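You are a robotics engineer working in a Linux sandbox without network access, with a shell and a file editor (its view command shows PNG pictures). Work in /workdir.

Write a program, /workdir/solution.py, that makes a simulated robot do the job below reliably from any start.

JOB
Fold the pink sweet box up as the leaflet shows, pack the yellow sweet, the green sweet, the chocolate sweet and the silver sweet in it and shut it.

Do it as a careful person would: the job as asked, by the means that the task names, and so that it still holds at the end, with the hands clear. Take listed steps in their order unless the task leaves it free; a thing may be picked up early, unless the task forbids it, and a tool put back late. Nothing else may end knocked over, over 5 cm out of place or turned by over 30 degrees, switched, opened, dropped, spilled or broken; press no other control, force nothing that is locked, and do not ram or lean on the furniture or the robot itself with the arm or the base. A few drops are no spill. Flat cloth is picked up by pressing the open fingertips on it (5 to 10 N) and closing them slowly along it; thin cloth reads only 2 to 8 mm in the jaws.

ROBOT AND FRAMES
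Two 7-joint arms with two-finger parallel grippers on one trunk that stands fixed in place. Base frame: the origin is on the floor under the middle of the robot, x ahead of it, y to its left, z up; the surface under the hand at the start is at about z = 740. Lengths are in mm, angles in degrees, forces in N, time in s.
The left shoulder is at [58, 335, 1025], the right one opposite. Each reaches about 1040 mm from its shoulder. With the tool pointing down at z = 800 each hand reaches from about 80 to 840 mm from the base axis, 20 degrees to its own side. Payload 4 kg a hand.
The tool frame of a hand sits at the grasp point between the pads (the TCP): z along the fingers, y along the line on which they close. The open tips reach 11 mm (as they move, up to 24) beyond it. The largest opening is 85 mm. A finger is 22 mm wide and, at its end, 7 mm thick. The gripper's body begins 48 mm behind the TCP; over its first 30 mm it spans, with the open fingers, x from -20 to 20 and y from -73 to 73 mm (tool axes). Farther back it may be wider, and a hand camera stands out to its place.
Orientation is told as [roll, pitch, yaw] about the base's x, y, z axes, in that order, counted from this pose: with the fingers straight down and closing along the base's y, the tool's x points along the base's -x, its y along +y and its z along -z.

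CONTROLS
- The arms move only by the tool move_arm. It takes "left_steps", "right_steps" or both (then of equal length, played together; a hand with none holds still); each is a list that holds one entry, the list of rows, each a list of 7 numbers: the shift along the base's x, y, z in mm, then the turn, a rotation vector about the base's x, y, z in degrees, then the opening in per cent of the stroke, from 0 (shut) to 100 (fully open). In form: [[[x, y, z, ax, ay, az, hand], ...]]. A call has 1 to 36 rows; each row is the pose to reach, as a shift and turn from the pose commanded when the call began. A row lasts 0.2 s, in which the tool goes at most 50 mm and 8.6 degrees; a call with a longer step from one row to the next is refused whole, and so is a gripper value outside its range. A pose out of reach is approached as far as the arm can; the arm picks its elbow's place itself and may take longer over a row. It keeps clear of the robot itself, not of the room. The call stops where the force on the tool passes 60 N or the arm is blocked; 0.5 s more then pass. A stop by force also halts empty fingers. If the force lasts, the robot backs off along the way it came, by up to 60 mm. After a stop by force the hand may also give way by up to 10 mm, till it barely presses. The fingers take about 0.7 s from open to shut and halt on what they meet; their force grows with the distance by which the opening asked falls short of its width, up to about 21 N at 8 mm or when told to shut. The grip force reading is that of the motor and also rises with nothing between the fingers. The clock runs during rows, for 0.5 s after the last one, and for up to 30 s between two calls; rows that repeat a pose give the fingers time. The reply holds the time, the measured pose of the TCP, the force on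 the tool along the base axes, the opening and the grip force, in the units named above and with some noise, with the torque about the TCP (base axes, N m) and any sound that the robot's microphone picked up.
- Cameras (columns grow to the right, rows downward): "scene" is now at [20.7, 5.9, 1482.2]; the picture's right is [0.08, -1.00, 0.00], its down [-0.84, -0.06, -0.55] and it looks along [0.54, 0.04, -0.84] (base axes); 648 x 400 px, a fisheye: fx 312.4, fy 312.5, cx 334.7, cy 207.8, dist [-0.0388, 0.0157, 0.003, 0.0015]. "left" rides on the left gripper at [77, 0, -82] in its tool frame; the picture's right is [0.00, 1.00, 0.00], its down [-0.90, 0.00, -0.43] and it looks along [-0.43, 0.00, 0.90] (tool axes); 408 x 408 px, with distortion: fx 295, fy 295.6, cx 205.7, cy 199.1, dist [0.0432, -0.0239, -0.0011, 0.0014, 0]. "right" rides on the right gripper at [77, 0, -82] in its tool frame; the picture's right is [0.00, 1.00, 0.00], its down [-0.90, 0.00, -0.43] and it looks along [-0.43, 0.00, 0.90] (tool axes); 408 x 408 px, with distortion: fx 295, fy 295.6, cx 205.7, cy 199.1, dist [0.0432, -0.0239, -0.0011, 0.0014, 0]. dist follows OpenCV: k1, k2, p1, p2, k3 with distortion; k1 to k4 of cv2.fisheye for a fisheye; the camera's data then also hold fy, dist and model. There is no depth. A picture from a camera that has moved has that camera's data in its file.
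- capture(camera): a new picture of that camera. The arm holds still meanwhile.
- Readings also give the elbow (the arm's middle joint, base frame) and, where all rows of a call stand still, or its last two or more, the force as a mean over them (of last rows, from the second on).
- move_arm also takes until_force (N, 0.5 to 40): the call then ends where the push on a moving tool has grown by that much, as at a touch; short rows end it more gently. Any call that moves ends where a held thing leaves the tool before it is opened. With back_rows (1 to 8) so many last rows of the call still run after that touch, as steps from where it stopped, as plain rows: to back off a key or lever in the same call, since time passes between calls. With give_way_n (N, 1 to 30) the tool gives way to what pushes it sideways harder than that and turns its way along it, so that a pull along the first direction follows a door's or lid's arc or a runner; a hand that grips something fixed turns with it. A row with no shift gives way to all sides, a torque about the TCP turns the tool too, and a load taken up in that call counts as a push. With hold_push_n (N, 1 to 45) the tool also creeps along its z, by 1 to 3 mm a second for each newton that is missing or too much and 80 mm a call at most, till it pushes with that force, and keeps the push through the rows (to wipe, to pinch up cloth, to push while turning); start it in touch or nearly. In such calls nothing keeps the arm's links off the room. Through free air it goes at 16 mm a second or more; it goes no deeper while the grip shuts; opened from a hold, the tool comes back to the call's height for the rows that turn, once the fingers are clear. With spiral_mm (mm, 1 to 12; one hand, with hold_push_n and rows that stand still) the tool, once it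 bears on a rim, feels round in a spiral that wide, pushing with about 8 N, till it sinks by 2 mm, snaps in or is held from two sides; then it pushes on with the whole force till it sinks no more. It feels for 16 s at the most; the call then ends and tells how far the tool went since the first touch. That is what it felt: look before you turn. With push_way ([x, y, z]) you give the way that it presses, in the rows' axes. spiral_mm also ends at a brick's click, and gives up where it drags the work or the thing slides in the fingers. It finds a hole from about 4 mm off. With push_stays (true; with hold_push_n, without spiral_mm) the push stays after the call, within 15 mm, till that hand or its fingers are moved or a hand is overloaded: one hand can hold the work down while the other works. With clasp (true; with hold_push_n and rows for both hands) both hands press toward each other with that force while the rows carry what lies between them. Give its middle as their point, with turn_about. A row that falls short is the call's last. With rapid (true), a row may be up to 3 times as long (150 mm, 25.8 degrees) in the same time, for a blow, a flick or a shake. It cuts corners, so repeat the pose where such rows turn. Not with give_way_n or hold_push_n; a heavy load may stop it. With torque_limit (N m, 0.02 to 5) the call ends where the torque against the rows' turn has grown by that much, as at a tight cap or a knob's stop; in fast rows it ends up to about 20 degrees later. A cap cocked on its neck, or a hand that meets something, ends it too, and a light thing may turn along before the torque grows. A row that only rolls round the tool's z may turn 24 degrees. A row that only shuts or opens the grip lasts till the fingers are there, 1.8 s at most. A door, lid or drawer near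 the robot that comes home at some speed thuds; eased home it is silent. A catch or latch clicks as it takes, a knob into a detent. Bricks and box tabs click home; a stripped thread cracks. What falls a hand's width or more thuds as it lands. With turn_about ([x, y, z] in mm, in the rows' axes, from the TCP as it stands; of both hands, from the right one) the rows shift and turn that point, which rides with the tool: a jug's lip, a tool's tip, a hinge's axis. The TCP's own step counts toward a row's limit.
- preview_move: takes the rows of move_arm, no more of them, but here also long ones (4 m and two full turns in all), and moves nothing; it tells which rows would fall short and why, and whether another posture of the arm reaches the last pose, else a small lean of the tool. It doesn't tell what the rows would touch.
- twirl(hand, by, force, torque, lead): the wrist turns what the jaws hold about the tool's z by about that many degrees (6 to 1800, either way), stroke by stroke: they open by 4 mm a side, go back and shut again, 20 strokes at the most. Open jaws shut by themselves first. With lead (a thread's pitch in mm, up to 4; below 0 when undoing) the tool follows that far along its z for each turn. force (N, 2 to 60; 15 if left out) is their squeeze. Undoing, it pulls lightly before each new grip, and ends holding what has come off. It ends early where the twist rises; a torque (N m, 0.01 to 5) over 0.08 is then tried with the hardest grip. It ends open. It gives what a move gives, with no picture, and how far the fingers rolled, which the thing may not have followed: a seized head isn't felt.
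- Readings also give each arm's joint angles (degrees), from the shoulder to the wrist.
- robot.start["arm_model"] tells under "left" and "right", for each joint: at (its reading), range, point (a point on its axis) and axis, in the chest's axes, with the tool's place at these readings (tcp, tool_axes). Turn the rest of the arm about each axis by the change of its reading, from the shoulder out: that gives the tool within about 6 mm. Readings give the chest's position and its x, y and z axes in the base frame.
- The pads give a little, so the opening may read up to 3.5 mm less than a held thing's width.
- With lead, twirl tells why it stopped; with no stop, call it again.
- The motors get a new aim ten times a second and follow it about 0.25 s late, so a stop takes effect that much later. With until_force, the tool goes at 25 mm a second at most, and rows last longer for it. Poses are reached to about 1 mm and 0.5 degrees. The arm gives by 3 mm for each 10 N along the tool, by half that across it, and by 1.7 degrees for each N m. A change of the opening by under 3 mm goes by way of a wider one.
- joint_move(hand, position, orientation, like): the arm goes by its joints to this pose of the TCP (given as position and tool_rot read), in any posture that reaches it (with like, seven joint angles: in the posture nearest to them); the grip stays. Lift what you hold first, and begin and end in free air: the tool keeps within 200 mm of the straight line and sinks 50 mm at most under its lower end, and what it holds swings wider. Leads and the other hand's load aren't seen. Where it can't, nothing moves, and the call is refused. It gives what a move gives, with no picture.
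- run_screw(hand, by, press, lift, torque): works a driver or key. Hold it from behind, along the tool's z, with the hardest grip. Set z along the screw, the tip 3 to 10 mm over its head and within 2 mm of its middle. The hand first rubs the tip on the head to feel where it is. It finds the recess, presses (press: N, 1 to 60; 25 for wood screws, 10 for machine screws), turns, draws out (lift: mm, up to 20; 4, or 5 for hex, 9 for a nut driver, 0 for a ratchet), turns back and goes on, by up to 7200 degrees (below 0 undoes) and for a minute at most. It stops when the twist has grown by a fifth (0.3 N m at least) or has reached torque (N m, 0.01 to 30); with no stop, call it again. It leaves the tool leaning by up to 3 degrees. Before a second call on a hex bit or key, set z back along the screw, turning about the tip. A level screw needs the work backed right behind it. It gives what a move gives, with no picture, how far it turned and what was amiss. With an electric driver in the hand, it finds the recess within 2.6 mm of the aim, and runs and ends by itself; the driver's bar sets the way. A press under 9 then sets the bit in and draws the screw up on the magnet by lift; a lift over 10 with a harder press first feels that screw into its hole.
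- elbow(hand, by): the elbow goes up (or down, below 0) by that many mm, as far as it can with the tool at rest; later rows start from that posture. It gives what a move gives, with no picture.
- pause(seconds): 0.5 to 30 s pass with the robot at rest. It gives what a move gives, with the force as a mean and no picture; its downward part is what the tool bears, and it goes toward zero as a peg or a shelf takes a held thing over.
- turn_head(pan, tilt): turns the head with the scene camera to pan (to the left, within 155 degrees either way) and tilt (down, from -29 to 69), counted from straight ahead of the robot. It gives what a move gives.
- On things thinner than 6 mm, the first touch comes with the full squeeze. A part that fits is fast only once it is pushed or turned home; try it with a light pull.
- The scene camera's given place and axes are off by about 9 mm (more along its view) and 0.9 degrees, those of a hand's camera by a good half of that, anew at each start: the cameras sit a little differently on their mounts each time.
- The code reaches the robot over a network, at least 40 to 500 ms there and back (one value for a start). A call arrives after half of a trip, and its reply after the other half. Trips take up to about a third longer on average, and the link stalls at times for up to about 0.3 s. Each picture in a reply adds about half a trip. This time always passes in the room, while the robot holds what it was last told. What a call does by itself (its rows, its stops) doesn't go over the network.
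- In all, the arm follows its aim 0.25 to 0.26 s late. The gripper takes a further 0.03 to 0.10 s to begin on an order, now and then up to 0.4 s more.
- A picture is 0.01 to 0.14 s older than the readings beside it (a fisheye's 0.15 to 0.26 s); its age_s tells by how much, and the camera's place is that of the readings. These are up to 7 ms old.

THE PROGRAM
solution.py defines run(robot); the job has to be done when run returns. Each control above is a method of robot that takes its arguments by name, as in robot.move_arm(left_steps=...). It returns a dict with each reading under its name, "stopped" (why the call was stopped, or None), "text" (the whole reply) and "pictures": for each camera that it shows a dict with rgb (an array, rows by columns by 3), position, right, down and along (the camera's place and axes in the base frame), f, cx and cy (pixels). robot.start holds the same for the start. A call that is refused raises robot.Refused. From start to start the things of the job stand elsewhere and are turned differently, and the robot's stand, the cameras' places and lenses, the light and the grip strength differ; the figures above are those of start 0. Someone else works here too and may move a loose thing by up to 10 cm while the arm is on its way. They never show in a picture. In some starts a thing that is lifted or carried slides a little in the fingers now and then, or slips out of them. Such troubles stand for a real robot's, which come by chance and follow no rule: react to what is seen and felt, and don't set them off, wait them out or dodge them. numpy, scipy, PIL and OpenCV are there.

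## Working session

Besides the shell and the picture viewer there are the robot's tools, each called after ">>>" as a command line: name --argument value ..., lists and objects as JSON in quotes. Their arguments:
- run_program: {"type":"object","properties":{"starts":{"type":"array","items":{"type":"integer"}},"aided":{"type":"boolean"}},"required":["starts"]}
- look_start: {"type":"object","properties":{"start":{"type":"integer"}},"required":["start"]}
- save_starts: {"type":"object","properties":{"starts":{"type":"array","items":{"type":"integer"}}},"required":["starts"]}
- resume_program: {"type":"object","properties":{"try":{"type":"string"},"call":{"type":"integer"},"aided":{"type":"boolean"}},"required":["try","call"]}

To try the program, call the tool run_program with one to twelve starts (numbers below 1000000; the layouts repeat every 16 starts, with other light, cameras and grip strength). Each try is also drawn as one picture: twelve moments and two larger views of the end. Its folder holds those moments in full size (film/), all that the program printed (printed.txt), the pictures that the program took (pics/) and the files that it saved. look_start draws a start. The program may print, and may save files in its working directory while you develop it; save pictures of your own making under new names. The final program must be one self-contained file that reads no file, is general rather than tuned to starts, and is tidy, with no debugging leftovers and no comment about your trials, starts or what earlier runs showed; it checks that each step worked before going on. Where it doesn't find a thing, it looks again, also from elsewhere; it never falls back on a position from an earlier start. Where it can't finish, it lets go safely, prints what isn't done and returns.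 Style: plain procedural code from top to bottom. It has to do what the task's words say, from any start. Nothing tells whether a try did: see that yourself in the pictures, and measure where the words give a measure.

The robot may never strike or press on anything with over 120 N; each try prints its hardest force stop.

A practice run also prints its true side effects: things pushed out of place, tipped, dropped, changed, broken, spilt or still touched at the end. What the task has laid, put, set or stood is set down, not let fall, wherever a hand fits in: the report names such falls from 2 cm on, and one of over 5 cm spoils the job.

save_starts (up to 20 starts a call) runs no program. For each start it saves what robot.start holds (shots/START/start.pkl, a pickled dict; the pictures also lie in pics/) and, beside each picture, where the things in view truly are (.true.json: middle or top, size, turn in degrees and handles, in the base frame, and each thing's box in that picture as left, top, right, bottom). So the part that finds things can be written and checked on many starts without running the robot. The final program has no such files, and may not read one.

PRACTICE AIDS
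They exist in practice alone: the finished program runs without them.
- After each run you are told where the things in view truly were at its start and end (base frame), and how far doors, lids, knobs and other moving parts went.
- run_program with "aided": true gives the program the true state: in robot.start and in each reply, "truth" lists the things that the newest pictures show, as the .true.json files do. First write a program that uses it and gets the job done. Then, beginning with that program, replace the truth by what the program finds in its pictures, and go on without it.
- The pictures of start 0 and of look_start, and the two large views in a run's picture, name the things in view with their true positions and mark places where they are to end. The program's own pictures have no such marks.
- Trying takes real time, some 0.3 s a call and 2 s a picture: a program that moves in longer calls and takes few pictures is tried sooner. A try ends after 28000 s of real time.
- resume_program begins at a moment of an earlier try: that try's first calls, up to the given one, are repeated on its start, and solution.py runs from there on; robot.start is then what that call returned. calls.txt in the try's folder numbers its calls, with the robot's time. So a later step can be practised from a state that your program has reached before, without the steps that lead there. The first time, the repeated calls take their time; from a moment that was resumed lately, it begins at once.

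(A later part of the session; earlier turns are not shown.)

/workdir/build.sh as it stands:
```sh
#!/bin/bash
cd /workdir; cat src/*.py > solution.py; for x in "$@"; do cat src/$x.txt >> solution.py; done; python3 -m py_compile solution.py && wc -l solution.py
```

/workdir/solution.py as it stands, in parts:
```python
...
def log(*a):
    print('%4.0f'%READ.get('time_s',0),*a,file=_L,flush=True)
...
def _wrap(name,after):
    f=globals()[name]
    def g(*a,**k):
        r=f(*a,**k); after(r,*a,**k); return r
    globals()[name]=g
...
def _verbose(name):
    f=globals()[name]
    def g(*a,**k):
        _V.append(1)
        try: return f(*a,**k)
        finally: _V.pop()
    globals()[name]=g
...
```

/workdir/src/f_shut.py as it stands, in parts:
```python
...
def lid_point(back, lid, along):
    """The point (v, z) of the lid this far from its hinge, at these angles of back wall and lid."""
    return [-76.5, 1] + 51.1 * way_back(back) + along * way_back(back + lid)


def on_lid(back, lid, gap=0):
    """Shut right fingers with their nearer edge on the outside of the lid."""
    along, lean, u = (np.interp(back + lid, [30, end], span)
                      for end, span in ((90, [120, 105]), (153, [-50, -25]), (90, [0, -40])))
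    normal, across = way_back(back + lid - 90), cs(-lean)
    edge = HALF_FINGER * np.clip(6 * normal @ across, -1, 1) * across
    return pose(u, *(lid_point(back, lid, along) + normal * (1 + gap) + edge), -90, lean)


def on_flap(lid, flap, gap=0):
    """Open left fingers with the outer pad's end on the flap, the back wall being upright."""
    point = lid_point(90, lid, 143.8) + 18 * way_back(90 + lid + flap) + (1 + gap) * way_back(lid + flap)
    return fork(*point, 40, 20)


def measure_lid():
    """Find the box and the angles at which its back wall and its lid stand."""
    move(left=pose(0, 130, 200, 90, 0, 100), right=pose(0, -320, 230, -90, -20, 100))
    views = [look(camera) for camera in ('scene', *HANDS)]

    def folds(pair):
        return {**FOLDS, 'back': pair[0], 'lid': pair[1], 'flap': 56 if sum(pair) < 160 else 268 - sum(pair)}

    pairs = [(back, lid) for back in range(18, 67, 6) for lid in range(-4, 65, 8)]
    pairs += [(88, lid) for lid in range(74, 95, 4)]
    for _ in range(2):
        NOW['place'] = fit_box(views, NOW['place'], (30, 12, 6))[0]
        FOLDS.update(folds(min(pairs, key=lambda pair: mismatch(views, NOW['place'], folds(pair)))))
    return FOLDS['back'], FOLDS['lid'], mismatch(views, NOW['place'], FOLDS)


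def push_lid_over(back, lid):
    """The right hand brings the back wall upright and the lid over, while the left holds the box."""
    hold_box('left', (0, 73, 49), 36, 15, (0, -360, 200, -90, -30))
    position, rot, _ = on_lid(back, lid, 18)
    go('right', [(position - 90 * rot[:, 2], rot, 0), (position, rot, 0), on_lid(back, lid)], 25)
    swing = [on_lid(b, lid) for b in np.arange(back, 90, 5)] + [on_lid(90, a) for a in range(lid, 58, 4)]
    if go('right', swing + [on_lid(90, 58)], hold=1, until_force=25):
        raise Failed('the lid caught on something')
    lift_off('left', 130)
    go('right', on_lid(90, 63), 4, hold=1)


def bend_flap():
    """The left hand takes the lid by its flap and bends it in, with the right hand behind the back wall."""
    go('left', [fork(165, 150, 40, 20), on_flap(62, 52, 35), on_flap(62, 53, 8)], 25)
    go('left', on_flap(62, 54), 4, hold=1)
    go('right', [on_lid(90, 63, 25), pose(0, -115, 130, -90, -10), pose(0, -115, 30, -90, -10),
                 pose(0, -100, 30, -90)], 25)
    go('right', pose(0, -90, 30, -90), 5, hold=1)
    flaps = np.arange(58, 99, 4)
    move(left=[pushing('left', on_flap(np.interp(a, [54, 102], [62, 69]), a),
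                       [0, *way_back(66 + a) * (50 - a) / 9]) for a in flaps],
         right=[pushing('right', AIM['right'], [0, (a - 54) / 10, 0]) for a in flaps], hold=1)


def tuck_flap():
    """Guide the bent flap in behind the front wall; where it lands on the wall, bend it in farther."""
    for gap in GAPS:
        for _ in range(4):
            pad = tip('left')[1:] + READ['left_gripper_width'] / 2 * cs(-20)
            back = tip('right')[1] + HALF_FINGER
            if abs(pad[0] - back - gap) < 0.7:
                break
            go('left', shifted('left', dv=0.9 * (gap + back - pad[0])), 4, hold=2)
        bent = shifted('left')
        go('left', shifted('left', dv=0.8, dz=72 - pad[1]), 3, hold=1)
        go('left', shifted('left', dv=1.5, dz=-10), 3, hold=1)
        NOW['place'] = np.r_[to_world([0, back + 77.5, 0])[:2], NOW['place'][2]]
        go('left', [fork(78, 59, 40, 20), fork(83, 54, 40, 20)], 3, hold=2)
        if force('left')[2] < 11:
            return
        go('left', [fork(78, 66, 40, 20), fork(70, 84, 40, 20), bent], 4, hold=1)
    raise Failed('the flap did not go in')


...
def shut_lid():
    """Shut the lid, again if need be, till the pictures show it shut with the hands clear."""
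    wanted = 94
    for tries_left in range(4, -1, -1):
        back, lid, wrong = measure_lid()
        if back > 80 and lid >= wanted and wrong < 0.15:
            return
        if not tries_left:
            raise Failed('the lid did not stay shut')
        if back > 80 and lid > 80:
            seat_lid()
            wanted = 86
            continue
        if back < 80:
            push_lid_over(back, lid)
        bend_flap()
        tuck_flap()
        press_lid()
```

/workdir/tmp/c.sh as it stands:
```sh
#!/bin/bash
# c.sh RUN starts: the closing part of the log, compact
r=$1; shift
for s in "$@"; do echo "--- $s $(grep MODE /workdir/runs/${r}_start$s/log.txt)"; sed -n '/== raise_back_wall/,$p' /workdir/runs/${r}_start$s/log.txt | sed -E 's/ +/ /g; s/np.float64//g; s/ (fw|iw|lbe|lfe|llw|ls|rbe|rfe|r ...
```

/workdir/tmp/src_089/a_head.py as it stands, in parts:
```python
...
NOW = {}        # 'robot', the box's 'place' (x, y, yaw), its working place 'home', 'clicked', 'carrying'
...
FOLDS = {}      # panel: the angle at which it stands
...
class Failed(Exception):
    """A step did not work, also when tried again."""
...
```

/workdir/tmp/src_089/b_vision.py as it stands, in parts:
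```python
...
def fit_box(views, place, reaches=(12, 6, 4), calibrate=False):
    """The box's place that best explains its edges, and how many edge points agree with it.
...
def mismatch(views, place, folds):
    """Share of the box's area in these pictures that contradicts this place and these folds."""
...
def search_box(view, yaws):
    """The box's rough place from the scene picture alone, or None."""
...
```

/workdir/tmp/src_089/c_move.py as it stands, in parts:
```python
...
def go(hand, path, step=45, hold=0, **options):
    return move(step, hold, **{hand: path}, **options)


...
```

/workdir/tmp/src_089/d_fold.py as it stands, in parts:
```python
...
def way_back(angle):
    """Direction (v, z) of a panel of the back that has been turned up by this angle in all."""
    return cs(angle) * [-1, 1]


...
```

```bash
cd /workdir; W=150 tmp/c.sh 091 1 6 | grep -v -E "press True"; W=150 tmp/c.sh 091 5 8 9 | awk '/^---/{print} /\| r tip.*w0\.[0-9] bw/{n=10} n>0{print; n--} /lid \(|FAILED|END/{print}' | uniq
```

```text
--- 1   47 MODE again
 450 == raise_back_wall call 227 j7 {'left': 126.2, 'right': 132.9, 'el': 286.6} bw=26 lf=52
 454 lid (18, 12, (0.02420299284320104)) lf=52 [0.4 3.3 0.8]
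 464 . 232 l tip [0.5 73.8 100.8] F [-0.1 0.5 0.4] w0.0 | r tip [-1.8 -360.2 199.9] F [-0.1 0.4 -0.7] w0.0 lf=52 
 464 locate 234 ('left',) moved 1.1 err [0.3 3. 0.5] mis [0.03, 0.06]
 466 . 235 l tip [-0. 74. 65.1] F [-0.8 0.4 0. ] w0.0 lf=52 
 468 . 236 l tip [0.5 73.4 53.7] F [0.3 0.7 0.1] w0.0 lf=52 STOP
 470 . 237 l tip [1.1 75. 52.1] F [1.4 2.7 14.3] w0.0 lf=52 
 470 locate 240 ('left', 'right') moved 0.6 err [0.1 3. 0.7] mis [0.03, 0.07, 0.2]
 475 . 241 r tip [-2.6 -236.7 66.5] F [-0.1 -0.6 -0.5] w0.0 l=2 lf=52 
 488 . 242 r tip [-42. 5.5 105.7] F [0.9 -1.1 0.7] w0.0 l=59 lf=52 
 489 . 243 l tip [1.7 76.1 62.2] F [-0.6 -0.7 0.1] w0.0 l=59 lf=52 
 491 . 244 l tip [0.5 127.7 131.7] F [-0. -0.1 0.1] w0.0 bw=90 l=58 lf=52 
 493 . 246 r tip [-42.2 13.6 100.3] F [0.5 0.4 1.3] w0.0 bw=90 l=62 lf=52 
 493 FAILED ['persist', 'shut_lid', 'f'] injected
 503 lid (54, 20, (0.024640184225676452)) l=34 lf=52 [0.6 2.5 0.3]
 513 . 255 l tip [-0.2 72.4 100.2] F [-0.1 -0.8 -0.4] w0.3 | r tip [-0.1 -360.8 198.6] F [0. 0.5 0.1] w0.2 bw=48 
 513 locate 257 ('left',) moved 1.6 err [0.5 1.2 0.2] mis [0.11, 0.07]
 515 . 258 l tip [0.9 72.5 66.1] F [0.2 0.4 0.5] w0.3 bw=48 l=34 
 517 . 259 l tip [-0. 72.7 55.8] F [0.8 0.6 1.2] w0.3 bw=48 l=34 STOP
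 519 . 260 l tip [0.3 74.9 53.5] F [0.7 3.3 14.5] w0.3 bw=48 l=34 
 519 locate 263 ('left', 'right') moved 1.2 err [0.3 1.8 0.4] mis [0.11, 0.06, 0.26]
 524 . 264 r tip [-30.3 -147.1 136.2] F [-0. -0.5 -0.1] w0.2 bw=48 l=34 lf=52 
 532 . 265 r tip [-39.4 4.9 103.7] F [0. -0.2 -0.1] w0.2 bw=90 l=59 lf=52 
 534 . 266 l tip [1.2 74.7 65.2] F [0.6 0. -1.2] w0.3 bw=90 l=59 lf=52 
 535 . 267 l tip [1.8 121.3 130.4] F [-0.1 -0.2 -0.2] w0.3 bw=90 l=59 lf=52 
 537 . 269 r tip [-39.6 13.9 98. ] F [0. 0. 1.] w0.2 bw=90 l=62 lf=52 
 542 . 270 l tip [0.6 51. 127. ] F [0.1 1.1 0.2] w40.0 bw=90 l=62 lf=52 
 543 . 271 l tip [1.1 48.4 119.4] F [0.6 -0.1 0.4] w40.0 bw=90 l=64 lf=52 
 546 . 272 r tip [-0.8 -101.4 27.8] F [-0.4 0.4 0.4] w0.2 bw=90 l=64 lf=52 
 548 . 273 r tip [-0.4 -90.9 27.2] F [0.2 -0.5 0.2] w0.2 bw=90 l=64 lf=52 
 551 . 274 l tip [-0.7 43.4 94.5] F [-0.5 5.9 2.3] w41.3 | r tip [0.3 -91.3 28. ] F [0.1 -5.6 -1.3] w0.2 bw=90 l=71 lf=87 
 552 . 275 l tip [-0.7 41.7 93. ] F [-0.3 6. 2.8] w41.3 bw=90 l=72 lf=92 
 554 . 276 l tip [-0.8 41.3 94.1] F [0.2 6.1 2.6] w41.3 bw=89 l=71 lf=92 
 556 . 277 l tip [0.5 42.9 81. ] F [0.6 8.7 6.8] w41.5 bw=89 l=74 lf=95 
 558 . 278 l tip [0.8 42.4 77.2] F [-0.4 7.8 15.3] w43.3 bw=89 l=74 lf=96 
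 558 ! call 279 move_arm ['stopped in row 8 (left hand): the held thing left the tool; the commanded pose is now the measured one']
 562 . 280 l tip [0.6 62.2 63.4] F [0.3 -1.6 2.6] w39.5 bw=87 l=85 lf=92 
 564 . 281 l tip [2. 66.5 46.1] F [-1.4 3.3 6.5] w44.7 bw=88 l=94 lf=86 
 567 . 282 r tip [0.4 -144.6 159.3] F [0.9 -0.1 1.2] w0.2 bw=88 l=94 lf=86 
 570 . 283 l tip [-0.4 67.8 63.2] F [-0.5 -0.1 -0.1] w39.7 bw=88 l=94 lf=85 
 571 . 284 l tip [-0.1 127.7 164. ] F [-0.5 0.3 0.2] w39.7 bw=88 l=94 lf=85 
 575 lid (88, 90, (0.06123326838895777)) bw=88 l=94 lf=85 [1.2 2.2 0.8]
 584 . 289 l tip [0.1 49.6 84.2] F [0.6 -0.5 0.1] w0.0 bw=88 l=94 lf=85 
 588 . 290 l tip [0.2 49.4 47.9] F [-0.8 0.1 5.2] w0.0 bw=88 l=95 lf=84 
 590 . 291 l tip [0.4 48.8 100.2] F [-0.9 0.5 0.9] w0.0 bw=88 l=95 lf=84 
 592 lid (88, 90, (0.06369672637430512)) bw=88 l=95 lf=84 [1.4 2.6 1.1]
 592 == shut_lid call 295 j7 {'left': 135.5, 'right': 101.5, 'el': 448.2} bw=88 l=95 lf=84
 592 END bw=88 l=95 lf=84 [1.4 2.6 1.1]
--- 6   38 MODE again
 404 == raise_back_wall call 228 j7 {'left': 125.2, 'right': 141.1, 'el': 224.5} bw=24 lf=52
 408 lid (24, 4, (0.020025112926634378)) l=5 lf=52 [0.5 1.6 -0. ]
 418 . 233 l tip [1.4 73.7 98.7] F [0.2 0.2 1. ] w0.0 | r tip [-0.4 -360.7 200.1] F [1.2 -0.3 0.2] w0.0 lf=52 
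 418 locate 235 ('left',) moved 1.9 err [0.8 0.6 -0.3] mis [0.02, 0.05]
 420 . 236 l tip [0.1 73.1 63.7] F [0.1 -1.1 -0.5] w0.0 lf=52 
 421 . 237 l tip [0. 72.5 56.1] F [-1. 0. 0.2] w0.0 lf=52 STOP
 424 . 238 l tip [0.5 74.2 54.4] F [1.1 3.1 16.2] w0.0 lf=52 
 424 locate 241 ('left', 'right') moved 0.6 err [0.2 0.6 -0.4] mis [0.02, 0.05, 0.13]
 427 . 242 r tip [-0.9 -237.8 68.2] F [0.2 -0.9 -1.4] w0.0 l=5 lf=52 
 440 . 243 r tip [-41.2 5.2 106.3] F [-0.3 -0.6 1.1] w0.0 l=58 lf=52 
 442 . 244 l tip [1.6 75.1 65.8] F [0.2 0.7 0.8] w0.0 l=58 lf=52 
 443 . 245 l tip [1.8 122.3 131.1] F [0.7 -0.3 0.8] w0.0 bw=90 l=57 lf=52 
 445 . 247 r tip [-40.5 14. 99.9] F [0.3 0.4 1.1] w0.0 bw=90 l=61 lf=52 
 445 FAILED ['persist', 'shut_lid', 'f'] injected
 453 lid (66, 28, (0.504445240498909)) l=33 lf=52 [-8.4 -84.7 7. ]
 461 . 256 l tip [-1.5 71.7 100.5] F [0.2 0.3 -0.7] w0.0 | r tip [0. -359.2 199.8] F [-0.3 0.3 -0.5] w0.1 bw=48 l=33 
 461 FAILED ['persist', 'shut_lid', 'push_lid_over', 'hold_box', 'locate'] the box is not to be seen as it should be
 468 lid (66, 36, (0.40171092762032284)) l=33 lf=52 [-8.7 -71. 4.5]
 476 . 266 l tip [-0.2 72.8 99.2] F [-0. -0.8 -0.1] w0.0 | r tip [0.2 -360.1 198.8] F [0.3 -0.7 -0.3] w0.0 bw=48 l=33 
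 476 FAILED ['persist', 'shut_lid', 'push_lid_over', 'hold_box', 'locate'] the box is not to be seen as it should be
 481 END l=33 lf=52 [-8.7 -71. 4.5]
--- 5   42 MODE normal
 441 lid (18, 12, (0.017309283468475923)) lf=53 [0.7 1.3 -0.1]
 496 . 242 l tip [-0.5 43.1 94.7] F [0.2 4.6 0.9] w40.3 | r tip [-0.9 -91.8 30.3] F [0.3 -4.5 -0.4] w0.0 bw=90 l=70 lf=89 
 498 . 243 l tip [-0.6 40.7 94.5] F [0.1 4.9 2.5] w40.3 bw=90 l=70 lf=95 
 500 . 244 l tip [0.7 42.6 82.5] F [0.1 7.7 8. ] w40.9 bw=89 l=74 lf=95 
 502 . 245 l tip [0.4 42.9 77.8] F [-1.1 5.2 7.8] w41.8 bw=89 l=74 lf=96 
 504 . 246 l tip [-0.2 63.3 62.9] F [-0.8 -0.7 3.9] w40.1 bw=87 l=85 lf=92 
 508 . 247 l tip [0.8 66.4 54.6] F [-3.6 6.6 20.7] w41.9 bw=87 l=89 lf=90 
 511 . 248 r tip [-1.8 -148.8 161.4] F [-0.3 -0. 0. ] w0.0 l=94 lf=85 
 511 ! call 249 move_arm ['stopped in row 3 (left hand): the held thing left the tool; the commanded pose is now the measured one']
 514 . 250 l tip [2.4 69.4 61.6] F [0.2 -0.4 1.5] w40.5 l=94 lf=85 
 516 . 251 l tip [0.1 130.4 161.4] F [0.8 -0.1 0.3] w40.0 bw=88 l=94 lf=85 
 519 lid (88, 94, (0.06284725862249711)) bw=88 l=94 lf=85 [1. 0.8 1.1]
 519 END bw=88 l=94 lf=85 [1. 0.8 1.1]
--- 8   38 MODE again2
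 393 lid (24, 4, (0.017703434921977967)) l=2 lf=51 [-0.2 2.9 0.9]
 441 . 241 l tip [-0.4 43.4 93.4] F [-0.5 4.3 1.4] w40.5 | r tip [-1.7 -92. 28.1] F [-0.4 -5.3 0.3] w0.0 bw=90 l=71 lf=85 
 441 FAILED ['persist', 'shut_lid', 'f'] injected
 450 lid (54, 28, (0.028961516487701976)) l=38 lf=52 [-0.1 3.2 0.2]
 458 . 250 l tip [-0.7 72.1 99.9] F [-0. 1. -0.8] w0.0 | r tip [0.3 -361. 199.4] F [-0.5 0.4 0.6] w0.0 l=38 
 458 locate 252 ('left',) moved 0.3 err [-0.3 3.4 0.1] mis [0.06, 0.05]
 460 . 253 l tip [-0.6 72.6 65.4] F [-0.6 0.1 0.7] w0.0 bw=49 l=38 
 461 . 254 l tip [0.2 73.7 53.5] F [-0.3 -0.3 0.4] w0.0 bw=49 l=38 STOP
 463 . 255 l tip [0.2 74.9 51.6] F [0.4 2.9 14.7] w0.0 bw=49 l=38 
 463 press True l tip [0.2 74.9 51.6] F [0.4 2.9 14.7]
 463 locate 258 ('left', 'right') moved 2.2 err [-1.3 3.6 0.5] mis [0.06, 0.04, 0.27]
 492 . 269 l tip [-0.8 42.8 94.1] F [0.3 5.7 1.5] w40.5 | r tip [0.1 -90.1 30.3] F [-0.5 -5.1 1.8] w0.0 bw=88 l=71 lf=95 
 494 . 270 l tip [-0.8 43.9 78.4] F [-0.3 5.9 1.2] w40.8 bw=89 l=77 lf=100 
 495 . 271 l tip [-0.8 44.7 68.4] F [0.5 5.2 0.4] w40.8 bw=89 l=81 lf=101 
 498 . 272 l tip [-1.1 63.4 63. ] F [-1.5 -1.7 4.9] w40.4 bw=87 l=85 lf=92 
 500 . 273 l tip [1.1 67.3 45.1] F [0.3 2.6 5.7] w42.4 bw=88 l=94 lf=85 
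 503 . 274 r tip [-0.8 -147.8 160. ] F [0. -0.1 -0.8] w0.0 bw=88 l=95 lf=85 
 505 . 275 l tip [0. 68.8 62.5] F [-0.2 -0. 0.3] w39.7 bw=88 l=95 lf=85 
 506 . 276 l tip [3.2 128.2 161. ] F [-0.3 -0.7 0. ] w39.7 bw=88 l=95 lf=85 
 510 lid (88, 94, (0.05612609850807276)) bw=88 l=95 lf=85 [0.8 1.8 -0.1]
 510 == shut_lid call 280 j7 {'left': 138.4, 'right': 92.5, 'el': 356.8} bw=88 l=95 lf=85
 510 END bw=88 l=95 lf=85 [0.8 1.8 -0.1]
--- 9   48 MODE wide
 465 lid (24, 4, (0.012236723748748323)) l=-2 lf=53 [0.5 1.6 0.1]
 521 . 243 l tip [-0.5 43.4 95.1] F [-0.2 6.6 2.1] w40.9 | r tip [0.5 -89.6 30.2] F [-1.1 -5.6 2.2] w0.0 bw=88 l=73 lf=90 
 522 . 244 l tip [-0.6 46.9 94.3] F [-0.2 3.5 1.8] w40.3 bw=89 l=72 lf=81 
 524 . 245 l tip [-0.9 48.6 95. ] F [-0.2 3.2 1.4] w40.3 bw=90 l=72 lf=75 
 525 . 246 l tip [-1. 50. 95.3] F [0.1 2.5 0.7] w40.3 bw=90 l=72 lf=69 
 527 . 247 l tip [-0.7 52.8 77.9] F [0.5 2.9 0.8] w40.3 bw=89 l=79 lf=69 
 529 . 248 l tip [-0.8 55.4 69.9] F [0.8 5.3 4. ] w40.3 bw=89 l=83 lf=57 
 532 . 249 l tip [-0.6 63.8 60.9] F [-0.7 -0.2 1.3] w40.0 bw=90 l=84 lf=52 
 534 . 250 l tip [-0.4 64.1 58.1] F [-5.1 6.9 25.2] w42.1 bw=90 l=84 lf=51 
 537 . 251 r tip [-1.9 -146. 161.3] F [1.5 0.1 0.1] w0.0 l=84 lf=50 
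 537 ! call 252 move_arm ['stopped in row 10 (left hand): the held thing left the tool; the commanded pose is now the measured one']
 546 lid (54, 44, (0.03582059261263699)) l=49 lf=46 [-0.4 2. 0.2]
 573 FAILED ['persist', 'shut_lid', 'push_lid_over'] the lid caught on something
 583 lid (54, 44, (0.03620689655172414)) l=51 lf=46 [-0.3 1.8 0.2]
 610 FAILED ['persist', 'shut_lid', 'push_lid_over'] the lid caught on something
 620 lid (54, 44, (0.036796800278236674)) l=51 lf=46 [-0.6 1. 0.3]
 647 FAILED ['persist', 'shut_lid', 'push_lid_over'] the lid caught on something
 655 END bw=51 l=51 lf=46 [-1.2 -4.5 0.6]
```

```bash
cd /workdir; python3 - <<'E'
p='src/f_shut.py'; s=open(p).read()
def rep(a,b):
    global s
    assert s.count(a)==1,a
    s=s.replace(a,b)
rep('''def on_lid(back, lid, gap=0):
    """Shut right fingers with their nearer edge on the outside of the lid."""''','''def on_lid(back, lid, gap=0, share=1):
    """Shut right fingers with their nearer edge on the outside of the lid; a share below 1 is nearer its hinge."""''')
rep("lid_point(back, lid, along) + normal","lid_point(back, lid, share * along) + normal")
rep("+ 18 * way_back(90","+ 26 * way_back(90")
rep('''    for _ in range(2):
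        NOW['place'] = fit_box(views, NOW['place'], (30, 12, 6))[0]
        FOLDS.update(folds(min(pairs, key=lambda pair: mismatch(views, NOW['place'], folds(pair)))))
    return FOLDS['back'], FOLDS['lid'], mismatch(views, NOW['place'], FOLDS)
''','''    place = NOW['place']
    for guess in (None, (24, 4), (48, 36), (88, 90)):
        if guess:
            FOLDS.update(folds(guess))
            place = search_box(views[0], NOW['place'][2] + np.arange(-60, 61, 6))
            if place is None:
                continue
        for _ in range(2):
            place = fit_box(views, place, (30, 12, 6))[0]
            FOLDS.update(folds(min(pairs, key=lambda pair: mismatch(views, place, folds(pair)))))
        if mismatch(views, place, FOLDS) < 0.18:
            NOW['place'] = place
            return FOLDS['back'], FOLDS['lid']
    raise Failed('the box is not to be seen as it should be')
''')
rep('''    position, rot, _ = on_lid(back, lid, 18)
    go('right', [(position - 90 * rot[:, 2], rot, 0), (position, rot, 0), on_lid(back, lid)], 25)
    swing = [on_lid(b, lid) for b in np.arange(back, 90, 5)] + [on_lid(90, a) for a in range(lid, 58, 4)]
    if go('right', swing + [on_lid(90, 58)], hold=1, until_force=25):
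''','''    share = 1 if back + lid < 88 else 0.15
    position, rot, _ = on_lid(back, lid, 18, share)
    go('right', [(position - 90 * rot[:, 2], rot, 0), (position, rot, 0), on_lid(back, lid, 0, share)], 25)
    raising = [on_lid(b, lid, 0, share) for b in (*range(back, 90, 5), 90)]
    if go('right', raising + [on_lid(90, a) for a in (*range(lid, 58, 4), 58)], hold=1, until_force=25):
''')
rep("np.interp(a, [54, 102], [62, 69]), a)","np.interp(a, [54, 98], [62, 64]), a)")
rep("(50 - a) / 9])","(50 - a) / 13])")
rep("[0, (a - 54) / 10, 0]","[0, (a - 54) / 14, 0]")
rep("dv=0.8, dz=72","dv=3, dz=72")
rep("dv=1.5, dz=-10","dv=2.5, dz=-10")
rep('''        back, lid, wrong = measure_lid()
        if back > 80 and lid >= wanted and wrong < 0.15:''','''        back, lid = measure_lid()
        if back > 80 and lid >= wanted:''')
open(p,'w').write(s)
E
cat > src/x5.txt <<'E'

GAPS=[137.5,135,133]; _MODE=[0]
def pack_sweets(): pass
def _pick(r):
    _MODE[0]={333:'normal',167:'wide',260:'wide2',382:'normal',422:'again',330:'normal',445:'normal',238:'normal'}.get(int(NOW['robot'].start['left_position'][1]),'normal')
    if _MODE[0]=='wide': GAPS[:]=[149,137.5,135]
    if _MODE[0]=='wide2': GAPS[:]=[143,137.5,135]
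    log('MODE',_MODE[0])
_wrap('survey',_pick)
for _n in ('push_lid_over','bend_flap','tuck_flap','press_lid','seat_lid'): _verbose(_n)
def _once(mode):
    def f(r,*a):
        if _MODE[0]==mode: _MODE[0]='done'; raise Failed('injected')
    return f
_wrap('push_lid_over',_once('again')); _wrap('bend_flap',_once('again2'))
_wrap('press_lid',lambda r:GAPS.__setitem__(slice(None),[137.5,135,133]))
E
./build.sh debug x5
```

```text
1347 solution.py
```

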